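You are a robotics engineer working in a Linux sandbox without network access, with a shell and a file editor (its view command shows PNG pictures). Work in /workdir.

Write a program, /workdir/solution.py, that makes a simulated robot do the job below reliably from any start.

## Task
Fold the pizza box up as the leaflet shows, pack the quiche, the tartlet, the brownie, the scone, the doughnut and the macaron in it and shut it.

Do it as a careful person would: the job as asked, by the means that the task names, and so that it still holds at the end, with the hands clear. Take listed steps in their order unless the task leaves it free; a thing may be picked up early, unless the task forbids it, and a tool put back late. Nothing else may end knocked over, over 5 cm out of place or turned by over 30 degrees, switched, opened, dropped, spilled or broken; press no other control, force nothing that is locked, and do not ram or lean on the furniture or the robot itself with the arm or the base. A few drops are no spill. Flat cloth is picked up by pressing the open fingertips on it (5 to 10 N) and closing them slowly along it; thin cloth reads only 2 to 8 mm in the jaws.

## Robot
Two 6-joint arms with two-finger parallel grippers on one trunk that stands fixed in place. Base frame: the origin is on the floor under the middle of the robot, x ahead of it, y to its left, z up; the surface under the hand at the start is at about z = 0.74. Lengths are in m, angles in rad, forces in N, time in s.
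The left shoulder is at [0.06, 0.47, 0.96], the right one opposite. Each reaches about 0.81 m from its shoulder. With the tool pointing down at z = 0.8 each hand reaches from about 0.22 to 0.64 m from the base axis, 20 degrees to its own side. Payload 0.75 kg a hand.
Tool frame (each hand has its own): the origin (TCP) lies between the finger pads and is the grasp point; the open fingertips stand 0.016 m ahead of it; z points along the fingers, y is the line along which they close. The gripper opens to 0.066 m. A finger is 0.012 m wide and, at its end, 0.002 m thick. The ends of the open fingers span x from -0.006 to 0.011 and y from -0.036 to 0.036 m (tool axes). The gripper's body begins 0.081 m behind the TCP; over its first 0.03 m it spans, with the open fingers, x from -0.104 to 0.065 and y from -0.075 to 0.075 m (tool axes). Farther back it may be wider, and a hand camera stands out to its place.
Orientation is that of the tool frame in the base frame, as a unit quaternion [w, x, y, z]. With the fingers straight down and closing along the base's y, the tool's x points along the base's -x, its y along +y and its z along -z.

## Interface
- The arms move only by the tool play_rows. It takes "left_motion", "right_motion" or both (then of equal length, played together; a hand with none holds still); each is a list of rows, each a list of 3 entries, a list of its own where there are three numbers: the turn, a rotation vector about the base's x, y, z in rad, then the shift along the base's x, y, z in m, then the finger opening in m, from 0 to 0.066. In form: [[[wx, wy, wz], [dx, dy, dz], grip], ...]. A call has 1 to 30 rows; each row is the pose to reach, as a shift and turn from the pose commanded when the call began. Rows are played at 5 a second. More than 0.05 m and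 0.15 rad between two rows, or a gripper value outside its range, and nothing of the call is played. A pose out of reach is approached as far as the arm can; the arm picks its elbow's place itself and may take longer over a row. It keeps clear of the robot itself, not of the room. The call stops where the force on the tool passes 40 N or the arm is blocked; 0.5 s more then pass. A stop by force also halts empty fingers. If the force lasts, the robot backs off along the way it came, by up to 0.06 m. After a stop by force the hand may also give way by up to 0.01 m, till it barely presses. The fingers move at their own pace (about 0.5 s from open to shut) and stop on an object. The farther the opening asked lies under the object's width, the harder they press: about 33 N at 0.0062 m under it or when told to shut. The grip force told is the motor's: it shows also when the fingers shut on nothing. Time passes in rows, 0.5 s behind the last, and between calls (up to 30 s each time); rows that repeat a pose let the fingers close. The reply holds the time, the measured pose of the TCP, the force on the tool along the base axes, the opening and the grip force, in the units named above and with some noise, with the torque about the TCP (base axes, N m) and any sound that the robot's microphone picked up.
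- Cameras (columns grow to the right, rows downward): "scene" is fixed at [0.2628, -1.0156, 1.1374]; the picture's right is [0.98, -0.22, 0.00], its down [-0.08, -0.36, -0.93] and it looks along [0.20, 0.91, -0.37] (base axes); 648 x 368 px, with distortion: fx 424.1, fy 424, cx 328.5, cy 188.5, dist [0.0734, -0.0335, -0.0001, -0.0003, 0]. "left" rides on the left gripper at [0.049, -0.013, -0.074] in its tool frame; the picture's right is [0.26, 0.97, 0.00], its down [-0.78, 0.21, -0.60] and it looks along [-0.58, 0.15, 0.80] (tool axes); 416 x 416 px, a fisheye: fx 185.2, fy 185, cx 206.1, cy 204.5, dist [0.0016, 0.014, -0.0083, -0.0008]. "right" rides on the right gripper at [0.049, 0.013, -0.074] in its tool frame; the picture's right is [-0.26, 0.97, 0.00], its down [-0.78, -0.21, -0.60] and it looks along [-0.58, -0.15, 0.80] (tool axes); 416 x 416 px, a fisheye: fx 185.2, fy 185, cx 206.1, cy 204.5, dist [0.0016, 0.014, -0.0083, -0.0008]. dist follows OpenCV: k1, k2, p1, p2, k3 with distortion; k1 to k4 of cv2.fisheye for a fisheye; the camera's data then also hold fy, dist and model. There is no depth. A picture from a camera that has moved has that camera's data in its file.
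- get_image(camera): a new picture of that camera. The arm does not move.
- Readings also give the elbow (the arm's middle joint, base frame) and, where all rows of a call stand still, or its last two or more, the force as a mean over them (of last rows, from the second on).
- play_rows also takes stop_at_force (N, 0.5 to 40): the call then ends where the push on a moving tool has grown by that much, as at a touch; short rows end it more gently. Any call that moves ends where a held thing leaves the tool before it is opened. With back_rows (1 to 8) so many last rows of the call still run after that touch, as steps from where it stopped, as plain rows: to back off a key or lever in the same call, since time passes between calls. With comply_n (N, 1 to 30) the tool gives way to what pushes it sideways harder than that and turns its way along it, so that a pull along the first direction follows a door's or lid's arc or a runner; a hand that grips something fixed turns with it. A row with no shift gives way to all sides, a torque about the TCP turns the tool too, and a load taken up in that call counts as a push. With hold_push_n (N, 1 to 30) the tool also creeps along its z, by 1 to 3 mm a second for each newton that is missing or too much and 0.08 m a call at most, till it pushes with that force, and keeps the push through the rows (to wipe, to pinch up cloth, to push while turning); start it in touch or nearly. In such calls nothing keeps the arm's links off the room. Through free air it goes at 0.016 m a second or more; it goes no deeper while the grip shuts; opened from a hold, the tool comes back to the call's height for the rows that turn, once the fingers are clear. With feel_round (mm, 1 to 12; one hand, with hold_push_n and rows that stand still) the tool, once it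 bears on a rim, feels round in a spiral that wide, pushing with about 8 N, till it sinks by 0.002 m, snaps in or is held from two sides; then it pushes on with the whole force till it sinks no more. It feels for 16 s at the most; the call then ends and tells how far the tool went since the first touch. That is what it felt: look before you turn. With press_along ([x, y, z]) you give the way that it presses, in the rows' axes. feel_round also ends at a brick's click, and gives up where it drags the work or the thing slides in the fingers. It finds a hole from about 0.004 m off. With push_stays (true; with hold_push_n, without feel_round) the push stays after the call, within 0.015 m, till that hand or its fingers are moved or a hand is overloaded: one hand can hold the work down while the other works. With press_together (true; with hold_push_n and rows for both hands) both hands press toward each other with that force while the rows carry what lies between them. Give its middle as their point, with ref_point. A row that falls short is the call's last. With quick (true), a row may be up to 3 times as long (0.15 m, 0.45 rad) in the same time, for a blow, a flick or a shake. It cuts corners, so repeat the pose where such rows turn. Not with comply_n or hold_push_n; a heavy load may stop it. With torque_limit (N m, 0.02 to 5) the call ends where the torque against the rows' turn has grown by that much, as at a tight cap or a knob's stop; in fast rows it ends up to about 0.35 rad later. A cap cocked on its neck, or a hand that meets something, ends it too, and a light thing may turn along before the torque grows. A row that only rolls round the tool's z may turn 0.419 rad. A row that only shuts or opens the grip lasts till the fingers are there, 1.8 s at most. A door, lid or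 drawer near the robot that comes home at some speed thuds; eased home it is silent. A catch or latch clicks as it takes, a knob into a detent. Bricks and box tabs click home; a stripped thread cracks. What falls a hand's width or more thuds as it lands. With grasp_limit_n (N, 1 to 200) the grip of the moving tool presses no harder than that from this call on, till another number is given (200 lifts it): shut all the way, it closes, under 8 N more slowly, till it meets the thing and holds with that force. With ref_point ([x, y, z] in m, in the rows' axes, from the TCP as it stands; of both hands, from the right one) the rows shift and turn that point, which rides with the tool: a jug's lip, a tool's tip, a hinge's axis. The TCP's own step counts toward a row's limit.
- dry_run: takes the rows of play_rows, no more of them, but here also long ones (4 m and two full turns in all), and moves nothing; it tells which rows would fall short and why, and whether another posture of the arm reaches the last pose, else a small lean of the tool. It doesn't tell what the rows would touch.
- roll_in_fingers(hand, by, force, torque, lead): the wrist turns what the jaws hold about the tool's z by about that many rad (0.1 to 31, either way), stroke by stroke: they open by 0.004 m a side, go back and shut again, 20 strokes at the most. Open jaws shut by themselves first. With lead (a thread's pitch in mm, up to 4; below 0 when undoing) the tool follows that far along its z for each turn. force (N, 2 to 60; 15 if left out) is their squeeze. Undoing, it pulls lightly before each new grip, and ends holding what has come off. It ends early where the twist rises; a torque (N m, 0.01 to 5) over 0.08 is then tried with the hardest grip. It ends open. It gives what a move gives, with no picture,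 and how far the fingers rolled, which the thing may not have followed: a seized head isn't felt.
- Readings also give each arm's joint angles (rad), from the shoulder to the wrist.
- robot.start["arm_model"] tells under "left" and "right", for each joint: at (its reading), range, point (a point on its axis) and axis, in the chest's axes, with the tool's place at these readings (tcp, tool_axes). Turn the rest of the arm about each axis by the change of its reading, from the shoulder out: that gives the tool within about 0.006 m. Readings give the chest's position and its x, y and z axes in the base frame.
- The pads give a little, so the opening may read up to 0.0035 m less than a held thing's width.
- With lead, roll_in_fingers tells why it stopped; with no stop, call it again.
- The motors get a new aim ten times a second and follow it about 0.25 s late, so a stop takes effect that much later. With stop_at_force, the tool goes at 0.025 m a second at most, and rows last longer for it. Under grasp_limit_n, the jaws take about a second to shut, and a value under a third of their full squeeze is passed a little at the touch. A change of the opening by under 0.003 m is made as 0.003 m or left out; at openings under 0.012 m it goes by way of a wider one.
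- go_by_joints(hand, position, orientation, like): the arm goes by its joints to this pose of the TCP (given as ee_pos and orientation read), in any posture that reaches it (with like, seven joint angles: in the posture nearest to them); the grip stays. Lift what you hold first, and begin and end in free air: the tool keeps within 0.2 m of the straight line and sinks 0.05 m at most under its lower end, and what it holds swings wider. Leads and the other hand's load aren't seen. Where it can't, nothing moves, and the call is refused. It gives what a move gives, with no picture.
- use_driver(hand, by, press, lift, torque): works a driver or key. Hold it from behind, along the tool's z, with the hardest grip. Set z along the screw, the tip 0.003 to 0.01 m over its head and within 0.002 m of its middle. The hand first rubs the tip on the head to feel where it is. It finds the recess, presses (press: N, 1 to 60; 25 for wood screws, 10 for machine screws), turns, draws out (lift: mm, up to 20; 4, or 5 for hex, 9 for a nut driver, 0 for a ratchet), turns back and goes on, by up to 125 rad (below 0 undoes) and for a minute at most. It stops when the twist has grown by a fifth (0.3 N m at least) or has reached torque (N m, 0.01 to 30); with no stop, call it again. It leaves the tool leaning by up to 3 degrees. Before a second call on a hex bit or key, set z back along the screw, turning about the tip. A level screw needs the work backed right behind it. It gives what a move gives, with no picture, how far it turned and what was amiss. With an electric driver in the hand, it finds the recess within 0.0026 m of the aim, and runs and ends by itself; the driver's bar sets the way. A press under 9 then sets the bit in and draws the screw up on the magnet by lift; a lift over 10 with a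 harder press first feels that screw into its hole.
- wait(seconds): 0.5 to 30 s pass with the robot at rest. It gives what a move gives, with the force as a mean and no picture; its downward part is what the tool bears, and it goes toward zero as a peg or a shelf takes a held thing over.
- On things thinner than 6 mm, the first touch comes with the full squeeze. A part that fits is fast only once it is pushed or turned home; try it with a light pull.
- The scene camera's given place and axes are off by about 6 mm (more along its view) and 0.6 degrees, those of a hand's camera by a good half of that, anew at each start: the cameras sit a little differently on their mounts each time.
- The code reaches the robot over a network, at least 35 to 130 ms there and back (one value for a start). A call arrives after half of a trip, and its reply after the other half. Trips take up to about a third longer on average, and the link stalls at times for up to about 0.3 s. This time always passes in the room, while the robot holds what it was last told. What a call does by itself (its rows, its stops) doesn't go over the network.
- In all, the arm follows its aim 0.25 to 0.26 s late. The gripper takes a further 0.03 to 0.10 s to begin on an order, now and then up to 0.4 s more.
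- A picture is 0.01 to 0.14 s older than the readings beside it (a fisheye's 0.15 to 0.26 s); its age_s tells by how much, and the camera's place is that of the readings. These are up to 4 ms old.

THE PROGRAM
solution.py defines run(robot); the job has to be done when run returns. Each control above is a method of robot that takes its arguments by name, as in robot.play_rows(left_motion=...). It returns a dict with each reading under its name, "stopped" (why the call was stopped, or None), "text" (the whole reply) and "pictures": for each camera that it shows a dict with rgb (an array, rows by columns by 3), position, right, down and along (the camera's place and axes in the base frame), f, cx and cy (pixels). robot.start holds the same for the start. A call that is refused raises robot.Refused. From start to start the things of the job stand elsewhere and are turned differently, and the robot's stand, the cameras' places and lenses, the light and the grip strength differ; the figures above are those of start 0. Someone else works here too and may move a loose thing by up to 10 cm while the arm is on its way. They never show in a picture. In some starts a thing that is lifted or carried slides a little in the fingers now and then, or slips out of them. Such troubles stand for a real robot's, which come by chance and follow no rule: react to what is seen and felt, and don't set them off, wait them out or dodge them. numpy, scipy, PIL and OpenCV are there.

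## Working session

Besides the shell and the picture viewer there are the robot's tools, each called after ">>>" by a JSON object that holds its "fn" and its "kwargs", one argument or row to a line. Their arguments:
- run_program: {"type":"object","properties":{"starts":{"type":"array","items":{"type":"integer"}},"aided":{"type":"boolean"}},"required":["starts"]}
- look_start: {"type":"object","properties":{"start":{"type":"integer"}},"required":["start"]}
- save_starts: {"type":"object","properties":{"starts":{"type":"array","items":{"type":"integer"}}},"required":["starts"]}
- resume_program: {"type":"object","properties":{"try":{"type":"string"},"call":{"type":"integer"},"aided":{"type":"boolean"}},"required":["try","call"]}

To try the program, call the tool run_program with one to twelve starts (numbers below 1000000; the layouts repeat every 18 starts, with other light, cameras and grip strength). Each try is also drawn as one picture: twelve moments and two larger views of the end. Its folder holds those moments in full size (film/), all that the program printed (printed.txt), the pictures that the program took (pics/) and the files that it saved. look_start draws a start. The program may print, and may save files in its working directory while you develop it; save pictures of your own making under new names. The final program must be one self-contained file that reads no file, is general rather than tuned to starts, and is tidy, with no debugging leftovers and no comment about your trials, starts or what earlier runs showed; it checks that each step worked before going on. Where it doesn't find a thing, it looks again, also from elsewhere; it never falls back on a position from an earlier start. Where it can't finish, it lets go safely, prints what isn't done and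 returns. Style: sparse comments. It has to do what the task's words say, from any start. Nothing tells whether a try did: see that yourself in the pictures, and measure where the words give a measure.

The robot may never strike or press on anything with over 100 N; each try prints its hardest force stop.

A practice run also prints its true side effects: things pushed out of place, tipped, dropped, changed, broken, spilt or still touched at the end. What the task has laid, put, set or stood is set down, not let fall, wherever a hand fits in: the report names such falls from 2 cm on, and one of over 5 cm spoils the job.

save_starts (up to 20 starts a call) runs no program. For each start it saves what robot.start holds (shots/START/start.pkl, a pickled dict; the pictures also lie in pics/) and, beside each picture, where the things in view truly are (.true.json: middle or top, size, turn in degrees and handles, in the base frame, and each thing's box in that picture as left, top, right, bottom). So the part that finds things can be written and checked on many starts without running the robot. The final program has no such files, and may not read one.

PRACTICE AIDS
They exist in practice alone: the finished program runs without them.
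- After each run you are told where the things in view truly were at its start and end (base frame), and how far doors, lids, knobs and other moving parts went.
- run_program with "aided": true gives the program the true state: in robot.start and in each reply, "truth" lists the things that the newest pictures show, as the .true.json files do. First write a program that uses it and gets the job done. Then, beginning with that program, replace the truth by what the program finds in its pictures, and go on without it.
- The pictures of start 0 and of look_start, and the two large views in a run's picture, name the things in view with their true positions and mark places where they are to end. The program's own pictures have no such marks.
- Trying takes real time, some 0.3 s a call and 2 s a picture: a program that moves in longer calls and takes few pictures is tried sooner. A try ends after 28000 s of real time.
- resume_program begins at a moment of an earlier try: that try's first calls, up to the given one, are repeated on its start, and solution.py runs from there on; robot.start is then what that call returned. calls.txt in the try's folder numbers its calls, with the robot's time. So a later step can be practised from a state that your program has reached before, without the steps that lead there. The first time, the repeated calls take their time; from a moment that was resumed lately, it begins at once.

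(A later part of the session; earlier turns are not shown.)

```bash
cd /workdir; ls; cat src/job.py
```

```text
__pycache__
an1.py
an10.py
an11.py
an12.py
an2.py
an3.py
an4.py
an5.py
an6.py
an7.py
an8.py
an9.py
chk.py
core.py
deck.pkl
dv.py
ed.py
fin.py
fit0.pkl
fit0.py
fit1.pkl
fit1.py
geo.py
kin.py
lay.py
lg.sh
lib.py
map1.py
mk.py
p1.py
pics
runs
shots
sm.sh
sol_110.py
solution.py
src
st.sh
start0
t1.py
t10.py
t11.py
t12.py
t13.py
t14.py
t15.py
t16.py
t17.py
t18.py
t19.py
t2.py
t20.py
t21.py
t22.py
t23.py
t24.py
t25.py
t26.py
t27.py
t28.py
t29.py
t3.py
t30.py
t31.py
t32.py
t33.py
t34.py
t35.py
t36.py
t37.py
t38.py
t39.py
t4.py
t40.py
t41.py
t42.py
t43.py
t44.py
t45.py
t46.py
t5.py
t6.py
t7.py
t8.py
t9.py
v
wl.sh


ROLLING = 0.365, 0.385, -0.14, 0.17, -0.15
WALL_SHAPES = [((front, top, inner), (0.15, 0.15, 0.15 if inner > 0.1 else 0.05)) for front in (0, 0.35, 0.7, 1.05)
               for top, inner in ((0, 0), (0.38, 0.02), (0.75, 0.05), (0.89, 0.41), (1.06, 0.84))] + [((1.57, 1.4, 1.74), (0.15,) * 3)]
# The back wall's and the lid's angles, the upper fingertip's distance from their crease, the hand's tilt and its opening.
SWEEP = [(0.3, 0.2, 0.165, 1.05, 0), (1.0, 0.2, 0.15, 1.05, 0), (1.1, 0.2, 0.06, 1.1, 0), (1.25, 0.2, 0.005, 1.15, 0),
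         (1.55, 0.2, 0.005, 1.2, 0), (1.57, 0.35, 0.056, 1.15, OPEN), (1.57, 0.93, 0.06, 0.78, OPEN), (1.57, 1.13, 0.06, 0.65, OPEN)]
LID_SHAPES = [((1.53, 1.64, 1.49), (0.03,) * 3), ((1.52, 1.47, 1.52), (0.05,) * 3)]
LID_SHAPES += [((back, lid, 1.05), (0.15,) * 3) for back, lid in product((0.3, 0.65, 1.0), (0, 0.3, 0.6, 0.9))]


class Job(Packer):
    def __init__(self, robot):
        super().__init__(robot)
        self.touch_ups = dict.fromkeys(HINGES, 0)

    def fold(self, name, want, hold=0):
        flat = Fold(self, name, 'right', 1, 0, 0).flat
        self.park('left')
        how = self.choose(product(['right'], (-1, 1), PITCHES, SPOTS[name.strip('+-')]),
                          lambda *k: Fold(self, name, *k).path(want),
                          lambda hand, c, pitch, s: abs(pitch) * (8 if flat else 0.7) + 3 * abs(s),
                          skip=[n for n in NAMES if name in lineage(n)], width=0.04)
        Fold(self, name, *how).bend(want, hold)

    def side(self, name):
        self.put(*((0.402, 0.42) if name == 'side-' else (0.37, 0.41)), -0.21, 0.23)
        self.fold(name, 2.53 + 0.06 * self.touch_ups[name], 3)
        self.touch_ups[name] += self.angle(name) > 1.2

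    def upright(self, name):
        return self.angle(name) > 1.48 - 0.04 * self.touch_ups[name]

    def ear(self, name):
        self.put(0.385, 0.4, -0.21, 0.23)

        def at(hand, *k):
            return ear_pose(self.world, name, *k)

        def path(*k):
            return [at(*k, first, 0.045)[0]] + [at(*k, angle)[0] for angle in (first, 1.5, 3)]

        first = min(0, self.world.angles[name]) - 0.3
        for hand in HANDS:
            self.park(hand)
        how = self.choose(product(['right'], (-1, 1), PITCHES, (0, 0.15, -0.15, 0.3, -0.3)), path,
                          lambda hand, c, pitch, roll: 0.8 * abs(pitch) + 1.5 * abs(roll),
                          skip=[name, 'side' + name[-1]], width=0.04)
        hand = how[0]
        self.pin(OTHER[hand], [(0, 0.04), (0, 0.07)] if name[0] == 'b' else [(0, 0.19), (-0.05, 0.19), (0.05, 0.19)], path(*how))
        self.travel(hand, *at(*how, first, 0.045))
        self.look(hand)
        self.move(hand, *at(*how, first), exact=0.003)
        self.expect(name, 1.57)
        for angles in np.split(np.linspace(first + 0.1, 3, 24), 3):
            self.play(hand, *zip(*[at(*how, a) for a in angles]), grasp_limit_n=15)
            tell(self, f'ear {np.degrees(angles[-1]):.0f}', hand)  #dev
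            if self.miss(hand) > 0.014:
                raise Trouble('the ear is in the way')
        poses, widths = zip(*[at(*how, a, 0, True) for a in np.r_[np.linspace(3, 1.2, 14)[1:], 1.2]],
                            at(*how, 1.2, 0.02, True), at(*how, 1.2, 0.05))
        self.play(hand, poses, (self.arm[hand].grip,) + widths[:-1], free=True)
        self.lift_off(OTHER[hand])
        self.glance(hand)

    def work_wall(self, plan, s=-0.06):
        """Hold a side upright as a stop for the front wall, and bring the left hand to the second state of the plan."""
        def states():
            return plan(*[self.world.angles[n] for n in WALL])

        def path(hand, c, pitch):
            return [straddle(self.world.crease('front', s), c, pitch, state)[0] for state in states()[::2]]

        for hand in HANDS:
            self.park(hand)
        _, c, pitch = how = self.choose(product(['left'], (-1, 1), np.arange(-0.6, 0.61, 0.1)), path, lambda *k: abs(k[2]), margin=-1)
        self.take_side(['side-'], [], (-0.04, -0.055), path(*how))
        self.play('right', [raised(self.arm['right'].goal, 0.001)] * 2, grasp_limit_n=200)
        self.travel('left', *straddle(self.world.crease('front', s), c, pitch, states()[0])[:2])
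        self.look('left')
        at = partial(straddle, self.world.crease('front', s), c, pitch)
        self.move('left', *at(states()[1])[:2], exact=0.002)
        return at, states()[1:]

    def follow(self, at, states, firm):
        """Take the left hand's fingertips through these states."""
        for a, b in zip(states, states[1:]):
            self.play('left', *zip(*[at(a + t * (b - a)) for t in (1 / 3, 2 / 3, 1)]), firm=firm, grasp_limit_n=200)
            tell(self, f'step (w{at(b)[1] * 1e3:.0f})', 'left')  #dev
            if self.miss('left') > 0.018:
                raise Trouble('the card does not give way')

    def raise_front(self):
        """Tip the box up by its side, so that a fingertip gets under the flat front wall."""
        self.put(0.365, 0.385, -0.165, 0.23, -0.15)
        at, states = self.work_wall(raising)
        T = self.arm['right'].goal
        self.play('right', [T, raised(T, 0.01), raised(T, 0.02)])
        tell(self, 'tipped', HANDS)  #dev
        self.follow(at, states[:2], 0)
        self.play('right', [raised(T, 0.01), T, T])
        tell(self, 'down', HANDS)  #dev
        for name, angle, spread in zip(WALL, (0.9, 0.6, 0.05), (0.3, 0.3, 0.1)):
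            self.expect(name, angle, spread)
        with suppress(Trouble):
            self.follow(at, states[1:-8], 0)
            self.follow(at, states[1:][-9:], 0.5)
            self.take(self.robot.wait(seconds=6))
        away = (-0.028, 0.058), (-0.02, 0.07), (-0.005, 0.078), (0.012, 0.082), (0.03, 0.085), (0.05, 0.09)
        self.play('left', [at(jaws(vec(*p), 0.3))[0] for p in away], free=True)
        self.leave_side()

    def roll_in(self):
        self.put(*ROLLING)
        at, states = self.work_wall(rolling)
        self.expect('front', 0.9)
        self.follow(at, states, 0.6)
        self.pinch_wall(at)
        self.unsure = {}
        for name, angle, spread in zip(WALL, (1.55, 1.3, 1.85), (0.04, 0.2, 0.2)):
            self.world.set_angle(name, angle, spread)
        self.leave_side()
        self.seat_tabs()
        self.park('right')
        if self.clicks() < 2:
            self.play('left', *zip(*[at(state)[:2] for state in states[::-1]]))
        self.lift_off('left', 0.06)

    def seat_tabs(self):
        """While the left hand holds the wall shut, the right one presses with its fingertips' edge across the top."""
        def path(hand, c, lean, pitch):
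            R = rx(lean) @ ry(pitch) @ rz(-0.8) @ aim(-EZ, c * EY)
            return [self.world.box @ held(R, vec(0.077, 0.0945, z)) for z in (0.09, 0.064, 0.055)]

        how = self.choose(product(['right'], (-1, 1), (0.45, 0.6), (0.3, 0.45)), path,
                          lambda hand, c, lean, pitch: 2 * lean - pitch, margin=0.015, width=0, skip=NAMES)
        self.travel('right', path(*how)[0], 0.0)
        self.look('right')
        self.move('right', path(*how)[1], exact=0.0015)
        self.bear_down('right', path(*how)[2], 12)
        tell(self, 'on wall', 'right')  #dev
        top, low = self.arm['right'].goal, raised(self.arm['left'].pose, -0.003)
        # The pads' friction holds the inner wall up, so they drag down, twist and ease.
        for force, twist, squeeze in ((18, 0, 12), (26, 0.12, 12), (26, 0.12, 5)):
            if self.clicks() < 2:
                self.play('right', [top] * 2, loads=wrench(top, -force * EZ))
                poses = [low @ frame(ry(k * twist * np.sign(low[0, 0]))) for k in (0, 1, 0, 1, 0)]
                self.play('left', poses, 0.0, wrench(low, -12 * EZ), grasp_limit_n=squeeze)
                tell(self, f'drag {force}', HANDS)  #dev
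        self.play('left', [self.arm['left'].pose] * 3, 0.03)
        self.play('right', [top] * 3, loads=wrench(top, -28 * EZ))
        tell(self, 'home', HANDS)  #dev
        self.lift_off('right', 0.04)

    def pinch_wall(self, at):
        """Shut the left hand on the rolled wall; rocking it helps the tabs over the base."""
        def pose(tilt, w):
            return at(jaws(vec(0.0015 + 0.03 * max(0, -tilt), 0.022), tilt, w=w))[0]

        arm, widths = self.arm['left'], np.repeat([0.022, 0.016, 0.008], 2)
        for _ in range(3):
            self.play('left', [pose(tilt, 0.026) for tilt in (0.05, -0.03, -0.12, -0.12)], 0.026, firm=0.3, grasp_limit_n=200)
            self.play('left', [pose(-0.12, max(w, 0.013)) for w in widths], widths)
            tell(self, 'closed', 'left')  #dev
            for tilt in (-0.06, 0, 0.06, 0.12, 0.18, 0.24):
                if arm.width > 0.0093:
                    self.play('left', [pose(tilt, arm.width)] * 3, 0.0)
                    tell(self, f'rock {tilt}', 'left')  #dev
            if 0.006 < arm.width <= 0.0093:
                break
        if not 0.006 < arm.width < 0.012:
            raise Trouble('the inner wall does not close')
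        self.play('left', [pose(0, arm.width)] * 4, 0.0, grasp_limit_n=12)
        tell(self, 'light', 'left')  #dev

    def hold_wall(self, force, leans=(0.6,)):
        """Press the left hand's open fingertips on the top of the front wall."""
        def path(hand, lean):
            return [self.world.box @ standing(rx(-lean) @ aim(-EZ, EY), vec(0, 0.098, z)) for z in (0.09, 0.061, 0.0525)]

        self.park('right')
        how = self.choose(product(['left'], leans), path, lambda hand, lean: lean, margin=0.018, skip=NAMES)
        self.travel('left', path(*how)[0], OPEN)
        self.look('left')
        self.move('left', path(*how)[1], exact=0.0015)
        self.bear_down('left', path(*how)[2], 10)
        self.play('left', [self.arm['left'].goal] * 2, loads=wrench(self.arm['left'].goal, -force * EZ))
        tell(self, 'on wall', 'left')  #dev

    def press_home(self):
        if not self.put(*ROLLING):
            self.hold_wall(28, (0.3, 0.4, 0.5, 0.6))
            self.lift_off('left', 0.06)

    def clicks(self):
        return ' '.join(self.sounds).count('click')

    def read(self, names, shapes, odds, spots, views=()):
        """Tell a chain of creases' shape from behind and from before."""
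        views = list(views)
        for hand in HANDS:
            self.clear(hand)
        for hand, spot in zip(('right', 'left'), spots):
            self.travel(hand, self.vantages([hand], apply(self.world.box, spot))[0][1], OPEN)
            views.append(self.calibrate(self.picture(hand)))
        self.world.loosen(0.01, 0.04)
        score = self.world.fit_shapes(views, names, shapes, odds)
        print('  shapes', *[k for i, k in enumerate(self.world.leads['shapes']) if i == 0 or np.abs(np.subtract(k, self.world.leads['shapes'][0])[1:]).max() > 7][:2])  #dev
        looked(self, views[-1], [(score, self.world.expected)], ())  #dev
        if score < 0.5:
            raise Trouble(f'the {names[0]} wall is not made out')
        self.unsure = {}

    def wall_locked(self):
        def odds(front, top, inner):
            rests = min(front, top, inner) > -0.2 and (top + inner > 2.8 if front > 1.3 else top + inner < 2.3)
            return 20 * (front > 1.3 and self.clicks() >= 2) - 1000 * (not rests)

        self.read(WALL, WALL_SHAPES, odds, [(0, 0.08, 0.03), (0, 0.06, 0.03)])
        if self.angle('front') < 1.4:
            self.sounds = []
        return self.clicks() >= 2

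    def front_wall(self):
        self.touch_ups['front'] += self.angle('front') > 1.4
        if self.angle('front') > 1.4 and self.touch_ups['front'] % 2 == 0:
            self.press_home()
        elif self.angle('top', 'inner') > 0.3:
            self.roll_in()
        else:
            self.raise_front()

    def wing(self, name):
        self.put(*((0.41, 0.425, -0.13, 0.15) if name == 'wing-' else (0.39, 0.42, -0.09, 0.15, -0.5)))
        self.fold(name, 3.1)

    def flap(self, name):
        self.put(0.375, 0.425, -0.14, 0.15)
        self.fold(name, 1.75)

    def over_lid(self, c, pitch, point, roll, w=0.0):
        return finger(self.world.crease('back'), c, pitch, *point, roll, w)

    def lift_lid(self):
        """Crease the back wall by lifting the lid at its flap, so that a finger fits under it."""
        def at(hand, c, pitch, shape=None, out=0.0):
            back, lid, flap = [self.world.angles[n] for n in LID]
            back, lid = (back, lid) if shape is None else shape
            return self.over_lid(c, pitch, on_flap(back, lid, flap, 0.018 + out, 0), back + lid + flap - np.pi / 2)

        self.put(*PACKING)
        self.hold_wall(12)
        top, end = (1.05, 0.25), (0.22, 0.05)
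        how = self.choose(product(['right'], (-1, 1), PITCHES), lambda *k: [at(*k, out=0.05), at(*k), at(*k, top), at(*k, end)],
                          lambda hand, c, pitch: abs(pitch), margin=-1)
        self.travel('right', at(*how, out=0.05), 0.04)
        self.look('right')
        self.move('right', at(*how), exact=0.003)
        self.play('right', [self.arm['right'].goal] * 7, 0.0, grasp_limit_n=12)
        tell(self, 'gripped', 'right')  #dev
        if self.arm['right'].width < 0.001:
            raise Trouble('the flap is not held')
        shapes = np.vstack([np.linspace([self.world.angles[n] for n in LID[:2]], top, 15)[1:], np.linspace(top, end, 10)[1:]])
        poses, away = [at(*how, shape) for shape in shapes], [at(*how, end, out) for out in (0, 0, 0, 0.02, 0.04, 0.06)]
        self.expect('back', 0.25, 0.2)
        self.expect('lid', 0, 0.1)
        self.play('right', poses)
        tell(self, 'lifted', 'right')  #dev
        self.play('right', away, 0.04, free=True)
        self.lift_off('left')
        self.glance('right')

    def swing_lid(self):
        """Sweep the lid up from behind and stand the back wall, till the right hand's fingers hold both."""
        def at(hand, c, pitch, stage, out=0.0):
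            back, lid, r, tilt, w = stage
            return self.over_lid(c, pitch, np.maximum(on_lid(back, lid, r + out, 0.001), (-1, 0.005)), -tilt, w), w

        back, lid = [self.world.angles[n] for n in LID[:2]]
        first = back - 0.15, lid, 0.178, np.interp(back + lid, [0.35, 0.65], [0.88, 1.05]), 0
        stages = [first] + [stage for stage in SWEEP if stage[0] + stage[1] > back + lid or stage[2] < 0.1]
        how = self.choose(product(['right'], (-1, 1), PITCHES), lambda *k: [at(*k, stage)[0] for stage in stages],
                          lambda hand, c, pitch: 2 * abs(pitch), margin=-1)
        self.travel('right', raised(at(*how, first, 0.07)[0], 0.03), 0.0)
        self.move('right', at(*how, first, 0.037)[0], exact=0.003)
        self.move('right', at(*how, first)[0])
        for a, b in zip(stages, stages[1:]):
            if b is stages[-1]:
                T = self.arm['left'].goal
                self.play('left', [raised(T, 0.003)] + line(T, frame(p=(0, 0.06, 0.06)) @ T), free=True)
            self.play('right', *zip(*[at(*how, stage) for stage in np.linspace(a, b, 9)[1:]]), firm=0.5)
            tell(self, f'lid {np.degrees(b[0]):.0f} {np.degrees(b[1]):.0f}', 'right')  #dev
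            if self.miss('right') > 0.018:
                raise Trouble('the lid is stuck')
        self.world.set_angle('back', 1.55, 0.05)
        self.world.set_angle('lid', 1.05, 0.08)

    def reach_lid(self):
        """Bring the left hand over the lid's front edge; tells its poses by the state of its fingertips."""
        def path(hand, c, pitch):
            return [straddle(self.world.crease('back'), c, pitch, state)[0] for state in states]

        states = pressing(0.9), tucking(1.25, self.world.angles['flap'] - 0.2), tucking(1.37, 1.95), pressing(1.6)
        _, c, pitch = self.choose(product(['left'], (-1, 1), PITCHES), path, lambda hand, c, pitch: abs(pitch), margin=-1)

        def at(state):
            return straddle(self.world.crease('back'), c, pitch, state)

        self.travel('left', *at(jaws(vec(-0.228, 0.15), -0.65))[:2])
        shown, met = self.world.tally(self.look('left'))
        print('  lid edges', met['lid'] + met['flap'], shown['lid'] + shown['flap'])  #dev
        if self.world.angles['back'] < 1.35 or met['lid'] + met['flap'] < 0.25 * (shown['lid'] + shown['flap']):
            raise Trouble('the lid is not where it should be')
        self.move('left', raised(self.arm['left'].goal, 0.04))
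        self.move('left', *at(pressing(self.world.angles['lid'] - 0.15))[:2])
        return at

    def tuck(self, at):
        """Take the lid over from the right hand with the left, and guide the flap in behind the front wall."""
        flap = self.world.angles['flap']
        self.move('left', *at(tucking(1.25, flap - 0.2))[:2], step=0.01, exact=0.002)
        tell(self, 'on lid', HANDS)  #dev
        self.follow(at, [tucking(1.25, a, push=(a - flap) / (1.9 - flap)) for a in np.linspace(flap, 1.9, 4)], 0.5)
        for name, angle, spread in zip(LID, (1.55, 1.27, 1.85), (0.05, 0.05, 0.1)):
            self.world.set_angle(name, angle, spread)
        self.look('left')
        self.follow(at, [tucking(1.25, 1.9), tucking(1.31, 1.95), tucking(1.37, 1.95), tucking(1.42, 1.9, 0.018, 0.6)], 0.5)
        self.follow(at, [tucking(1.42, 1.9, 0.018, 0.6), pressing(1.42)], 0)
        self.world.set_angle('lid', 1.43, 0.05)
        self.expect('flap', 1.35, 0.4)
        self.look('left')
        if self.world.angles['flap'] < 1.3:
            raise Trouble('the flap is outside')

    def shut(self):
        ajar = self.angle('back', 'lid') > 2.85
        if not ajar:
            if self.angle('back', 'lid') < 0.1:
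                return self.lift_lid()
            self.put(*PACKING)
            self.hold_wall(12)
        try:
            if not ajar:
                self.swing_lid()
            at = self.reach_lid()
            if not ajar:
                self.tuck(at)
            self.follow(at, [pressing(lid, force) for lid, force in ((1.42, 2), (1.52, 4), (1.61, 7))], 0)
            self.take(self.robot.wait(seconds=15))
        except Trouble as trouble:
            print(f'shutting the lid: {trouble}')
        self.leave_lid()

    def leave_lid(self):
        """Take both hands out of the lid's way, so that it shows whether it stays shut."""
        self.unsure = {}
        for name, angle in zip(LID, LID_SHAPES[0][0]):
            self.world.set_angle(name, angle, 0.05)
        with suppress(Trouble):
            self.move('right', backed(raised(self.arm['right'].goal, 0.01), 0.08))
        with suppress(Trouble):
            self.move('left', raised(self.arm['left'].goal, 0.1), step=0.01)
        self.travel('right', frame(p=(0, -0.1, 0.03)) @ PARKED['right'])
        self.park('left')
        self.take(self.robot.wait(seconds=15))

    def lid_shut(self):
        def odds(back, lid, flap):
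            return 10 * (back + lid > 3.05)

        if self.angle('back', 'lid') > 1.3:
            views = [self.picture('scene')]
            self.world.fit_shapes(views, LID, LID_SHAPES, odds)
            middle = apply(inv(self.world.box) @ self.world.frames()['lid'], vec(*np.mean(PANELS['lid'][3], 0), 0))
            self.read(LID, LID_SHAPES, odds, [middle, (0, 0.09, 0.05)], views)
        return self.angle('back', 'lid') > 3.05

    def begin(self):
        pictures = self.robot.start['pictures']
        self.discover([self.view(pictures[c], c) for c in ('scene', 'right', 'left')])

    def steps(self):
        """Each step's name, its test, its action and the tries that it is given."""
        def crease(name, least, action):
            return f'folding the {name}', lambda: self.angle(name) > least, partial(action, name), 12

        return [('finding the box', lambda: self.board is not None, self.begin, 3),
                *[(f'folding the {name}', partial(self.upright, name), partial(self.side, name), 12) for name in SIDES],
                *[crease(name, 1.42, self.ear) for name in EARS],
                ('locking the front wall', self.wall_locked, self.front_wall, 10),
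                crease('flap', 0.75, self.flap),
                *[crease(name, 1.48, self.wing) for name in ('wing-', 'wing+')],
                ('folding the back wall', lambda: self.angle('back') > 0.12, self.lift_lid, 6),
                *[(f'packing the {name}', partial(self.packed, name), partial(self.pack, name), 5) for name in PASTRIES],
                ('shutting the lid', self.lid_shut, self.shut, 5)]

    def work(self):
        """Go through the steps till one can't be done; tells which are left."""
        left = list(dropwhile(lambda step: self.attempt(*step), self.steps()))
        for action, hand in product((self.clear, self.park), HANDS):
            with suppress(Trouble, self.robot.Refused):
                action(hand)
        return [what for what, *_ in left]
```

```bash
cd /workdir; cat src/fold.py
```

```text
FLAT = 0.36
LENGTH = {'side': 0.0496, 'wing': 0.0418, 'flap': 0.0416}
SPOTS = {'side': (0, -0.03, 0.03, -0.06, 0.06), 'wing': (-0.01, -0.04, 0.02), 'flap': (0, -0.03, 0.03)}


def along(a):
    return vec(np.cos(a), np.sin(a))


def outward(a):
    return vec(np.sin(a), -np.cos(a))


def finger(F, c, pitch, x, z, roll, w):
    """The tool across the crease F, with the low corner of its inner fingertip at (x, z); c tells which way round it is."""
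    R = ry(-roll) @ rx(pitch) @ aim(-EZ, c * EY)
    return F @ held(R, vec(x, 0, z), TIP - np.clip(c * pitch * 10, -1, 1) * CORNER - c * w / 2 * EY)


class Fold:
    """One fingertip holds the card down inside a crease while the other bends the panel beyond it."""

    def __init__(self, job, name, hand, c, pitch, s):
        self.job, self.name, self.hand, self.c, self.pitch, self.s = job, name, hand, c, pitch, s
        self.arm, self.length, self.floor = job.arm[hand], LENGTH[name.strip('+-')], 0.0
        self.update()

    def update(self):
        world = self.job.world
        self.F, self.rest = world.crease(self.name, self.s), world.angles[self.name]
        self.flat = self.rest < FLAT
        self.start = max(0, self.rest - 0.07) if self.flat else self.rest

    def at(self, a, z, roll, w):
        return finger(self.F, self.c, self.pitch, -a, z + self.floor, roll, w)

    def tip(self, w):
        return TIP - self.c * w / 2 * EY

    def bear(self, a, states, force, grips=None, drag=0.0, **options):
        """Play (roll, opening) states with the inner fingertip pressing; then take its height as the card's."""
        arm, poses = self.arm, [self.at(a, CARD / 2, *k) for k in states]
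        widths = [w for _, w in states]
        loads = [wrench(T, -f * EZ - drag * self.F[:3, 0], self.tip(w)) for T, f, w in zip(poses, np.broadcast_to(force, len(poses)), widths)]
        self.job.play(self.hand, poses, widths if grips is None else grips, loads, **options)
        higher = apply(arm.pose, self.tip(arm.width))[2] - apply(poses[-1], self.tip(widths[-1]))[2]
        self.floor, arm.wanted = np.clip(self.floor + higher, -0.005, 0.005), arm.q

    def inside(self):
        """How far the inner fingertip is from the crease."""
        return -apply(inv(self.F) @ self.arm.pose, self.tip(self.arm.width))[0]

    def plan(self, want, a=None):
        """The inner fingertip's distance from the crease, the angle that can be reached, and (roll, opening) by angle."""
        length, start = self.length, self.start
        a = a or min(0.0605 - length * np.cos(start), length + 0.004)
        most = min(0.87, np.arcsin(min(1, 0.026 / a)))

        def edge(t):
            return vec(a, -CARD / 2) + length * along(t) + 0.0015 * outward(t)

        def state(t):
            roll = min(max(np.interp(t, angles, stuck), 0.65 * (t - start - 0.6)), most)
            w = edge(t) @ along(roll) if t - roll < np.pi / 2 else (0.0015 + a * np.sin(t)) / np.sin(t - roll)
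            return roll, min(OPEN, w)

        # While the edge sticks to the outer pad, the hand has to roll along with it.
        up, angles = edge(start)[1] + 0.0025 * self.flat, np.linspace(start, np.pi, 80)
        edges = vec(a, -CARD / 2) + (length * along(angles.clip(0, 2)) + 0.0015 * outward(angles.clip(0, 2))).T
        stuck = np.maximum.accumulate(np.arctan2(edges[:, 1], edges[:, 0]) - np.arcsin((up / np.linalg.norm(edges, axis=1)).clip(-1, 1)))
        locked = angles[(stuck > most) & (angles - most < 1.05)]
        return a, min(want, *locked, most + np.arccos(max(-1, (0.003 - a * np.cos(most)) / length))), state

    def path(self, want):
        a, end, state = self.plan(want)
        return [self.at(a, 0.06, 0, OPEN)] + [self.at(a, 0, *state(t)) for t in np.linspace(self.start, end, 6)]

    def catch(self, a, w, press):
        """Find the roll at which the outer fingertip skims the table, and shut on the card's edge."""
        job, arm, roll, wide = self.job, self.arm, -0.045, min(OPEN, w + 0.005)
        for _ in range(3):
            job.move(self.hand, self.at(a, 0.009, roll, wide), wide, exact=0.0015)
            self.bear(a, [(roll, wide)] * 3, [1, 4, 6])
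            self.bear(a, [(roll, x) for x in (wide, wide, w + 0.002, w, w)], press, [wide] + [0] * 4, grasp_limit_n=6)
            tell(job, f'catch {roll:.3f} floor {self.floor * 1e3:.1f} (w{w * 1e3:.0f}) a{self.inside() * 1e3:.0f}', self.hand)  #dev
            if arm.squeeze > 3 and arm.width > self.length - 0.003:
                return roll
            roll += 0.015 if self.inside() < a - 0.0025 else -0.015
            self.bear(a, [(roll, x) for x in np.linspace(arm.width + 0.003, wide, 3)], [6, 3, 0])
            job.move(self.hand, self.at(a, 0.03, roll, wide))
            job.look(self.hand)
            self.update()
        raise Trouble('the edge slips from the finger')

    def bend(self, want, hold=0):
        job, hand, arm, press = self.job, self.hand, self.arm, 27
        job.travel(hand, self.at(self.plan(want)[0], 0.035 + 0.03 * np.sin(self.rest), 0, OPEN), OPEN)
        job.look(hand)
        self.update()
        a, end, state = self.plan(want)
        last, w, below = self.start, state(self.start)[1], 0
        if self.flat:
            below = self.catch(a, w, press) - state(last)[0]
            a, end, state = self.plan(self.start + 1, np.clip(self.inside(), 0.002, a))
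        else:
            job.move(hand, self.at(a, 0.008, 0, OPEN), exact=0.0015)
            self.bear(a, [(0, OPEN)] * 3, [1, 4, 6])
            self.bear(a, [(0, x) for x in (OPEN, w + 0.002, w)], press, [OPEN, w, w - 0.005], grasp_limit_n=6)
        # A side that is nipped flat bends its ears outward.
        holding, narrowest = True, max(0.0125, state(want)[1] - 0.002) if 'side' in self.name else 0.0
        while holding and last < end - 0.05:
            if self.flat and last == self.start:
                angles, squeeze = last + vec(0.03, 0.06, 0.07, 0.07), 6
            elif self.flat:
                # The more the hand rolls, the more its own press shuts the jaws.
                angles, squeeze = np.r_[last, np.linspace(last, last + 0.31, 9)], np.interp(last - self.start, [0.07, 0.38, 0.69], [14, 9, 5])
            else:
                angles = np.linspace(last, min(end, last + 0.55), 7)[1:]
                squeeze = np.interp(last - state(last)[0], [0.8, 1.2], [5, 20])
            states, last = [(r + below, x) for r, x in map(state, angles)], angles[-1]
            nip = 0.002 if angles[0] - states[0][0] > 0.95 else 0.016 if self.flat else 0.008
            self.expect(last)
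            grips = [max(narrowest, min(x - nip, max(arm.grip, arm.width - 0.002))) for _, x in states]
            self.bear(a, states, press, grips, 10 * (self.flat and last < 1.2), grasp_limit_n=float(squeeze))
            tell(job, f'bend {np.degrees(last):.0f} r{states[-1][0]:.2f} (w{states[-1][1] * 1e3:.0f}) a{self.inside() * 1e3:.0f}', hand)  #dev
            holding = arm.squeeze > 3 or arm.width > states[-1][1] - 0.012
        if not holding:
            self.expect(angles[0])
        elif hold and last > 2.2:
            self.bear(a, states[-1:] * 4, press, max(narrowest, states[-1][1] - 0.008))
            tell(job, 'nipped', hand)  #dev
            job.take(job.robot.wait(seconds=hold))
        self.release(max(0, state(last)[0]), last > 1.6)
        job.glance(hand)

    def expect(self, bent):
        """Where the panel should spring back to."""
        self.job.expect(self.name, max(self.rest, 0.55 * (bent - 0.26)), 0.3 if bent > 0.6 else 0.1)

    def release(self, roll, unroll):
        """Ease off before the jaws open, so that the inner fingertip doesn't dig into the card."""
        a, w, end = self.inside(), self.arm.width, 0 if unroll else roll
        self.floor = max(self.floor, -0.002)
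        self.job.play(self.hand, [self.at(a, z, roll, w) for z in (0.001, 0.003, 0.006)])
        states = np.linspace((0.006, roll, min(OPEN, self.arm.width + 0.003)), (0.006, end, OPEN), 8)
        if self.flat:
            # So near the crease a fingertip can stick; standing it up while low levers it out.
            states, end = [*states[1::2], *[(0.003, r, OPEN) for r in np.linspace(roll, -0.07, 9).clip(0)]], 0
        away = [self.at(a + 0.006 * end, 0.025, end, OPEN), self.at(a, 0.065, 0, OPEN), self.at(a + 0.05, 0.09, 0, OPEN)]
        away = [self.at(a, 0.009, end, OPEN), away[0]] + through(away)
        self.job.play(self.hand, [self.at(a, *k) for k in states] + away, [k[2] for k in states] + [OPEN] * len(away), free=True)


def on_inner(front, top, inner, r):
    """A point on the outer face of the inner wall, seen along the front crease."""
    return 0.05 * along(front) + 0.007 * along(front + top) + r * along(front + top + inner) + 0.0015 * outward(front + top + inner)


def on_lid(back, lid, r, off=0.0):
    """A point on the outer face of the lid, or `off` it, seen along the back crease."""
    return 0.05 * along(back) + r * along(back + lid) + (0.0015 + off) * outward(back + lid)


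def on_flap(back, lid, flap, r, off=0.0015):
    return on_lid(back, lid, 0.1935, -0.0015) + r * along(back + lid + flap) + off * outward(back + lid + flap)


def jaws(outer, tilt, push=(0, 0), w=OPEN):
    """Both fingertips and their pushes, from the outer one, seen along the front crease."""
    return np.array([outer, outer + w * vec(-np.cos(tilt), np.sin(tilt)), push, (0, 0)])


def straddle(F, c, pitch, state):
    """The tool's pose, opening and load for such a state."""
    outer, inner, *pushes = state
    w = np.linalg.norm(inner - outer)
    T = finger(F, c, pitch, *inner, -np.arctan2(inner[1] - outer[1], outer[0] - inner[0]), w)
    return T, w, sum(wrench(T, F[:3, :3] @ vec(f[0], 0, f[1]), TIP + side * c * w / 2 * EY) for f, side in zip(pushes, (1, -1)))


def raising(front0, top, inner):
    """The outer fingertip goes under the inner wall's edge, stands the front wall up and creases its top."""
    def scoop(front):
        lean = np.interp(front, [0.5, 1.2], [0.42, 0.62])
        curl = np.clip(front / 0.28, 0, 1) * np.minimum(0.15 + 0.4 * vec(top, inner), 0.25)
        shape = front, top + curl[0], inner + curl[1]
        edge, a = on_inner(*shape, 0.0473), sum(shape)
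        d = min((edge[1] - 0.002) / np.cos(lean), np.interp(front, [0.1, 0.5], [0.025, 0.019]))
        tip = edge - d * (vec(np.sin(lean), np.cos(lean)) if a < np.pi / 2 - lean else along(a))
        push = outward(a) * np.interp(front, [0, 0.26, 1.2], [0, 2, 2.5]) + along(a) * np.interp(front, [0.15, 0.3], [2, 0])
        return jaws(tip, lean, -push)

    def crease(t):
        i = inner + 0.2
        return jaws(on_inner(1.56, t, i, np.interp(t, [0.3, 1.0], [0.027, 0.022])), 0.7, -7 * outward(1.56 + t + i))

    x, z = np.maximum(on_inner(front0, top, inner, 0.0473) - (0, 0.02), (-1, 0.002))
    states = [jaws(vec(x + out, z + up), 0.42) for out, up in ((0.012, 0.05), (0.012, 0), (-0.011, 0))]
    states += [scoop(f) for f in (0.12, 0.2, 0.3, 0.5, 0.75, 1.0, 1.2) if f > front0]
    return states + [crease(t) for t in np.linspace(top + 0.15, max(1.45, top + 0.5), 6)]


def rolling(front0, top0, inner0):
    """One fingertip backs the front wall while the other rolls the inner wall over and down."""
    def state(front, top, inner, bend=1.0, back=0.0):
        a, r = front + top + inner, np.interp(top + inner, [1.2, 1.6], [0.025, 0.031])
        tip = on_inner(front, top, inner, r) + back * outward(a)
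        low = np.interp(top + inner, [1.3, 2.2, 3.14], [0.036, 0.03, 0.023])
        d = tip - low * along(front) - 0.0015 * outward(front)
        tilt = np.arctan2(d[1], -d[0])
        push = -outward(a) * bend * 0.12 / r
        backing = -outward(front) * max(0, 0.12 - tip[0] * push[1] + tip[1] * push[0]) / low * (tilt < 0.8)
        return np.array([tip + min(OPEN, np.linalg.norm(d)) * along(-min(tilt, 0.8)), tip, backing, push])

    if front0 > 1.4:
        return [jaws(vec(0.011, z), 0.05, w=0.03) for z in (0.08, 0.024)]
    states = [state(front0, top0, inner0, 0, 0.015)]
    states.insert(0, states[0] + [(0, 0.05), (0, 0.05), (0, 0), (0, 0)])
    states += [state(front0 + k * (1.47 - front0), top0 + 0.15 * k, inner0 + 0.08 * k, 0.5 * k) for k in np.linspace(0, 1, 5)]
    first = min(top0 + inner0 + 0.23, 1.85)
    for both in np.linspace(first + 0.17, 2.55, max(2, round((2.55 - first) / 0.17))):
        top = np.interp(both, [first, 1.9, 3.14], [min(top0 + 0.15, 1.4), 1.4, 1.55])
        states.append(state(np.interp(both, [2, 2.9], [1.47, 1.55]), top, both - top))
    return states


def tucking(lid, flap, r=0.028, push=1.0):
    """One fingertip on the lid and the other on its flap, seen along the back crease."""
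    back = np.pi / 2
    return np.array([on_lid(back, lid, 0.166), on_flap(back, lid, flap, r), -outward(back + lid) * 2 * push,
                     -outward(back + lid + flap) * 0.16 / r * push])


def pressing(lid, force=2.0):
    """One fingertip on the lid and the other clear of the front wall."""
    tip = on_lid(np.pi / 2, lid, 0.166)
    return np.array([tip, tip - (0.058, 0.014), (0, -force), (0, 0)])


def ear_pose(world, name, c, pitch, roll, angle, up=0.0, returning=False):
    """The pose and opening with one fingertip behind the side wall and the other on its ear."""
    sx, sy = (1 if name[-1] == '+' else -1), (1 if name[0] == 'f' else -1)
    R = ry(sx * roll) @ rx(pitch) @ aim(-EZ, c * EY)
    side = 1.58 if returning else np.interp(angle, [1.3, 2.0], [world.angles['side' + name[-1]], 1.55])
    u = 0.046 * np.sin(angle) - 0.008 * np.clip(1.8 - angle, 0, 1)
    v = 0.046 * np.cos(angle) + 0.009 - np.interp(angle, [1.6, 2.8], [0, 0.004])
    w = np.clip(u + (0.002 if returning else np.interp(angle, [1.4, 2.0], [0.02, 0.002])), 0.002, OPEN)
    point = vec(sx * (0.0965 + 0.042 * np.cos(side) - u), sy * (0.098 + v), 0.042 * np.sin(side) + u * np.cos(side) + up)
    return world.box @ held(R, point, TIP - 0.016 * EZ - sx * np.sign(R[0, 1]) * w / 2 * EY), w
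```

```bash
cd /workdir; cat src/work.py
```

```text
PARKED = {h: frame(aim(-EZ, -EX), (0.28, -s * 0.33, 0.98)) for h, s in SIGN.items()}
PITCHES = np.arange(-0.6, 0.61, 0.15)
CORNER = 0.0049 * EX
SPANS = 0, 0.05, 0.13


def leaning(hand, point, tilt, spin=0.0):
    """Tool axes that lean away from the shoulder, with the jaws level and the camera underneath."""
    out = rz(spin) @ unit((point - SHOULDER[hand]) * [1, 1, 0])
    return aim(out * np.sin(tilt) - EZ * np.cos(tilt), -out)


def standing(R, point):
    """The tool pose that has the low edge of its fingertips at `point`."""
    return held(R, point, TIP - CORNER * np.clip(8 * R[2, 0], -1, 1))


def crowding(hand, busy, margin=0.04):
    """A penalty on a hand's pose for being near the poses `busy` of the other."""
    others = np.vstack([balls(OTHER[hand], T, OPEN) for T in busy])
    return lambda T: 30 * max(0, margin - gap(balls(hand, T, 0), others))


class Worker(Body):
    """Looking, choosing postures, holding and shifting the box, and trying again."""

    def __init__(self, robot):
        super().__init__(robot)
        self.unsure, self.food, self.placed = {}, {}, {}
        self.board, self.slack, self.held, self.unsettled = None, 1.0, None, None

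    def calibrate(self, view):
        if view.hand != 'scene':
            self.world.arrive(view.hand, view.q)
            arm = self.arm[view.hand]
            if min(arm.width, arm.grip) > 0.03 and arm.squeeze < 2:
                self.world.see_fingers(view, arm.width)
        return view

    def study(self, view, spans=SPANS):
        """Fit the box to a picture, also allowing that it has been moved; false if it isn't seen."""
        world = self.world
        self.calibrate(view)
        world.loosen()
        x, P = world.x, world.P
        best = 0.35, x, P, None
        tried = []  #dev
        for span in spans:
            world.x, world.P = x.copy(), P.copy()
            if span > 0.1:
                world.loosen(0.05, 0.2)
            score, settled = world.fit(view, self.unsure, span)
            tried.append((score, world.expected))  #dev
            score -= 1.5 * span + 0.01 * max(0, world.surprise(x, P) - 8)
            best = max(best, (score, world.x, world.P, settled), key=lambda k: k[0])
            if best[0] > 0.6:
                break
        _, world.x, world.P, settled = best
        doubts = world.doubtful(view) - {*self.unsure, *WALL} if settled is not None and view.hand != 'scene' else ()
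        if doubts:
            before, score = (world.x, world.P), world.agreement(view)
            world.x, world.P = world.x.copy(), world.P.copy()
            was = world.angles  #dev
            world.loosen(0.01, 0.02)
            if world.fit(view, {n: (world.angles[n], 0.3) for n in doubts})[0] < score + 0.05:
                world.x, world.P = before
            print('  doubts', {n: (round(np.degrees(was[n])), round(np.degrees(world.angles[n]))) for n in doubts})  #dev
        looked(self, view, tried, settled)  #dev
        self.unsure = {n: guess for n, guess in self.unsure.items() if n not in (settled or ())}
        return settled is not None

    def look(self, hand):
        """Check that the box is where the move was planned for."""
        before, view = self.world.get('box'), self.picture(hand)
        pinned = self.held or self.arm[OTHER[hand]].load.any()
        if not self.study(view, SPANS[:1] if pinned else SPANS):
            raise Trouble('the box is not seen')
        if np.abs((self.world.get('box') - before) * (1, 1, 0.12)).max() > 0.025:
            raise Trouble('the box has moved')
        return view

    def glance(self, hand, **guesses):
        """See what a move has done to the box."""
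        self.world.loosen(0.01, 0.04)
        if not self.study(self.picture(hand)):
            self.survey()

    def expect(self, name, angle, spread=0.3):
        self.unsure[name] = angle, spread
        self.world.set_angle(name, angle, 0.01)

    def vantages(self, hands, point, distance=0.15, lean=0.5):
        """Poses to look at a point from, the easiest first."""
        poses = [(h, held(leaning(h, point, tilt, spin), point, distance * EZ), abs(tilt - lean) + 0.3 * abs(spin))
                 for h, tilt, spin in product(hands, (0.2, 0.55, 0.9), (0, -0.8, 0.8))]
        rated = [(self.cost(h, [T], margin=0.04, tips=0) + bias, h, T) for h, T, bias in poses]
        return [(h, T) for cost, h, T in sorted(rated, key=lambda k: k[0]) if cost < 3]

    def survey(self):
        """Look at the box from one side after another, till it and the creases last worked on are known."""
        frames, seen = self.world.frames(), False
        name = next(iter(self.unsure), 'base')
        point = apply(frames[name], vec(*np.mean(PANELS[name][3], 0), 0))
        for hand in HANDS:
            self.clear(hand)
        for k, (hand, T) in enumerate(self.vantages(HANDS, point)[:4]):
            self.park(OTHER[hand])
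            self.travel(hand, T, OPEN)
            seen |= self.study(self.picture(hand))
            if seen and (k or not self.unsure):
                break
        if not seen:
            for hand in HANDS:
                self.park(hand)
            self.discover([self.picture(c) for c in ('scene', 'right', 'left')])
        self.unsure = {}

    def discover(self, views):
        """Find the box anywhere before the robot, and the board."""
        world = self.world
        world.forget(world.at['box'], (0.42, -0.18, 0), 0.1)
        world.forget(world.at['box'], world.locate(views, 0.24), (0.02, 0.02, 0.05))
        if sum(self.study(view, (0, 0.08)) for view in views) < 2:
            raise Trouble('the box is not found')
        self.board = find_board(world, views)
        self.obstruct()

    def obstruct(self, *leave):
        """List what the hands have to keep off, besides the box."""
        self.food.update({name: (apply(self.world.box, point), 0.0) for name, point in self.placed.items()})
        ring = np.array([(np.cos(a), np.sin(a)) for a in np.arange(8) * np.pi / 4])
        beyond_box = frame(ry(np.pi / 2), (0.6, -0.3, TABLE + 0.1)), np.array([(.1, -.25), (.1, .25), (-.1, .25), (-.1, -.25)])
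        self.fixtures = [beyond_box, (self.board if self.food else raised(self.board, 0.026), BOARD)]
        self.fixtures += [(frame(p=p + k * PASTRIES[n][1] * EZ), ring * 0.027)
                          for n, (p, _) in self.food.items() if n not in leave for k in (0.3, 1)]

    def angle(self, *names):
        """The sum of these creases' angles, as seen."""
        if set(names) & set(self.unsure):
            self.survey()
        return sum(self.world.angles[n] for n in names)

    def attempt(self, what, done, action, tries):
        self.slack = 1.0
        for k in range(tries + 1):
            try:
                if done():
                    return True
                if k < tries:
                    tell(self, f'== {what}')  #dev
                    action()
            except (Trouble, ValueError, self.robot.Refused) as trouble:
                print(f'{what}: {trouble}')
                self.recover()
        return False

    def recover(self):
        for _ in range(2):
            try:
                return self.survey()
            except (Trouble, ValueError, self.robot.Refused) as trouble:
                print(f'looking again: {trouble}')

    def clear(self, hand):
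        """Let go and draw back, if the hand is down at the work."""
        arm = self.arm[hand]
        T = arm.pose
        if hand == 'right' and self.held:
            self.leave_side()
        elif T[2, 3] < TABLE + 0.07 or self.room(hand, [T], arm.width) < 0.005:
            with suppress(Trouble):
                wider = arm.width + 0.015 * (arm.grip > 0 or arm.width > 0.001)
                self.play(hand, [raised(T, 0.004)] * 6, [arm.grip] * 3 + [wider] * 3)
            with suppress(Trouble):
                self.play(hand, through([T, backed(T, 0.06), frame(p=(0, -0.02 * SIGN[hand], 0.03)) @ backed(T, 0.06)]))

    def park(self, hand):
        if np.linalg.norm(self.arm[hand].pose[:3, 3] - PARKED[hand][:3, 3]) > 0.04:
            self.travel(hand, PARKED[hand])

    def choose(self, options, path, bias, margin=0.004, **room):
        """The option (a hand, and more) whose path is easiest and clearest."""
        rated = []
        for option in sorted(options, key=lambda k: bias(*k)):
            if rated and bias(*option) > min(rated)[0]:
                break
            poses = path(*option)
            rated.append((self.cost(option[0], poses, margin=margin, **room) + bias(*option), len(rated), option, poses))
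        cost, _, option, poses = min(rated)
        print('  chose', *[np.round(k, 2) if not isinstance(k, str) else k for k in option], f'cost {cost:.2f} strain {strain(option[0], poses):.2f}')  #dev
        if strain(option[0], poses) > 1.3:
            self.slack *= 0.5
            raise Trouble('out of reach')
        return option

    def bear_down(self, hand, T, force):
        self.play(hand, [T] * 4, loads=[wrench(T, -f * EZ) for f in np.linspace(2, force, 4)])
        arm = self.arm[hand]
        higher = apply(arm.pose, TIP)[2] - apply(T, TIP)[2]
        if abs(higher) > 0.003: print(f'  touch {higher * 1e3:.0f}')  #dev
        if higher < -0.012:
            raise Trouble('nothing is under the fingertips')
        if higher < -0.002:
            self.play(hand, [raised(T, max(higher, -0.008))] * 2, loads=wrench(T, -force * EZ))

    def lift_off(self, hand, height=0.08):
        T = self.arm[hand].goal
        self.play(hand, [raised(T, 0.002)] + line(T, raised(T, height)), free=True)

    def pin(self, hand, spots, busy):
        """Hold the box down with a fingertip, away from the poses `busy` of the other hand."""
        def path(hand, spot, tilt):
            point = apply(self.world.box, (*spot, 0.001))
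            T = standing(leaning(hand, point, tilt), point)
            return [raised(T, 0.06), raised(T, 0.006), T]

        crowded = crowding(hand, busy)
        how = self.choose(product([hand], spots, np.arange(0, 0.81, 0.1)), path, lambda *k: abs(k[2] - 0.3) + crowded(path(*k)[2]), width=0)
        self.travel(hand, path(*how)[0], 0.0)
        self.look(hand)
        self.move(hand, path(*how)[1], exact=0.002)
        self.bear_down(hand, path(*how)[2], 15)
        tell(self, 'pinned', hand)  #dev

    def board_edge(self, x, lane):
        """The board's least y within `lane` of x."""
        corners = apply(self.board, np.c_[BOARD, np.zeros(4)])
        rim = np.vstack([np.linspace(a, b, 20) for a, b in zip(corners, np.roll(corners, 1, 0))])
        return rim[np.abs(rim[:, 0] - x) < lane, 1].min(initial=1.0)

    def put(self, near, far, y, room, heading=0.0):
        """See that the box is between two x, at y but `room` short of the board, and turned to `heading` if it has a wall to turn it by.

        Tells how often it was moved.
        """
        for moves in range(3):
            x0, y0, yaw = self.world.get('box')
            walls = [n for n in SIDES if self.angle(n) > 1.15]
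            x, turn = np.clip(x0, near + 0.005, far - 0.005), heading if walls else yaw
            y1 = min(y, self.board_edge(x, (0.115 if len(walls) == 2 else 0.16) + 0.1 * abs(turn)) - room - 0.04 * abs(turn))
            if (np.abs([x0 - x, y0 - y1 - 0.002, yaw - turn]) < self.slack * vec(0.012, 0.017, 0.1)).all():
                return moves
            stops = [(x0, min(y0, y1), yaw), (x, min(y0, y1), turn), (x, y1, turn)]
            boxes = [frame(rz(a), (x, y, TABLE + CARD / 2)) for x, y, a in stops]
            self.park('left')
            self.pull(walls, boxes) if walls else self.drag(boxes)
            self.world.forget(self.world.at['box'], stops[-1], (0.02, 0.02, 0.1))
            tell(self, f'put at {np.round(stops[-1], 3)}', 'right')  #dev
            self.glance('right')
        return 3

    def drag(self, boxes):
        """Slide the flat blank through these poses under a fingertip."""
        self.pin('right', [(np.clip(0.36 - boxes[0][0, 3], -0.02, 0.04), 0)], [PARKED['left']])
        hold = inv(self.world.box) @ self.arm['right'].goal
        poses = through([box @ hold for box in [self.world.box] + boxes], 0.012)
        self.play('right', poses, loads=[wrench(T, -12 * EZ) for T in poses])
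        self.lift_off('right')

    def pull(self, walls, boxes):
        """Slide the box through these poses by one of its side walls."""
        self.play('right', through(self.take_side(walls, boxes), 0.01, 0.04), free=True)
        self.leave_side()

    def take_side(self, walls, boxes, spots=(0,), busy=(PARKED['left'],)):
        """Grip a side wall from above; tells the tool's poses for the box as it lies and as in `boxes`."""
        def path(hand, wall, v, c, pitch):
            first, hold = [held(rx(pitch) @ aim(-EZ, c * EY), vec(u if wall == 'side+' else -u, v, 0.028))
                           for u in (0.0965 + 0.04 * np.cos(self.world.angles[wall]), 0.0965)]
            return [raised(self.world.box @ first, 0.05)] + [box @ hold for box in [self.world.box] + boxes]

        crowded = crowding('right', busy, 0.022)
        how = self.choose(product(['right'], walls, spots, (-1, 1), PITCHES), path,
                          lambda *k: 1.5 * abs(k[4]) + 5 * abs(k[2]) + crowded(path(*k)[1]), margin=-1)
        self.travel('right', path(*how)[0], 0.04)
        self.look('right')
        poses = path(*how)[1:]
        self.play('right', [raised(path(*how)[0], -0.02), poses[0]], free=True)
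        self.play('right', poses[:1] * 3, 0.0, grasp_limit_n=20)
        self.held = how[1], self.world.angles[how[1]]
        self.world.set_angle(how[1], 1.56, 0.02)
        self.world.loosen(0.004)
        return poses

    def leave_side(self):
        T, (wall, angle), self.held = self.arm['right'].goal, self.held, None
        self.world.set_angle(wall, angle, 0.05)
        self.play('right', [T] * 3 + line(T, raised(T, 0.07)), 0.04)
```

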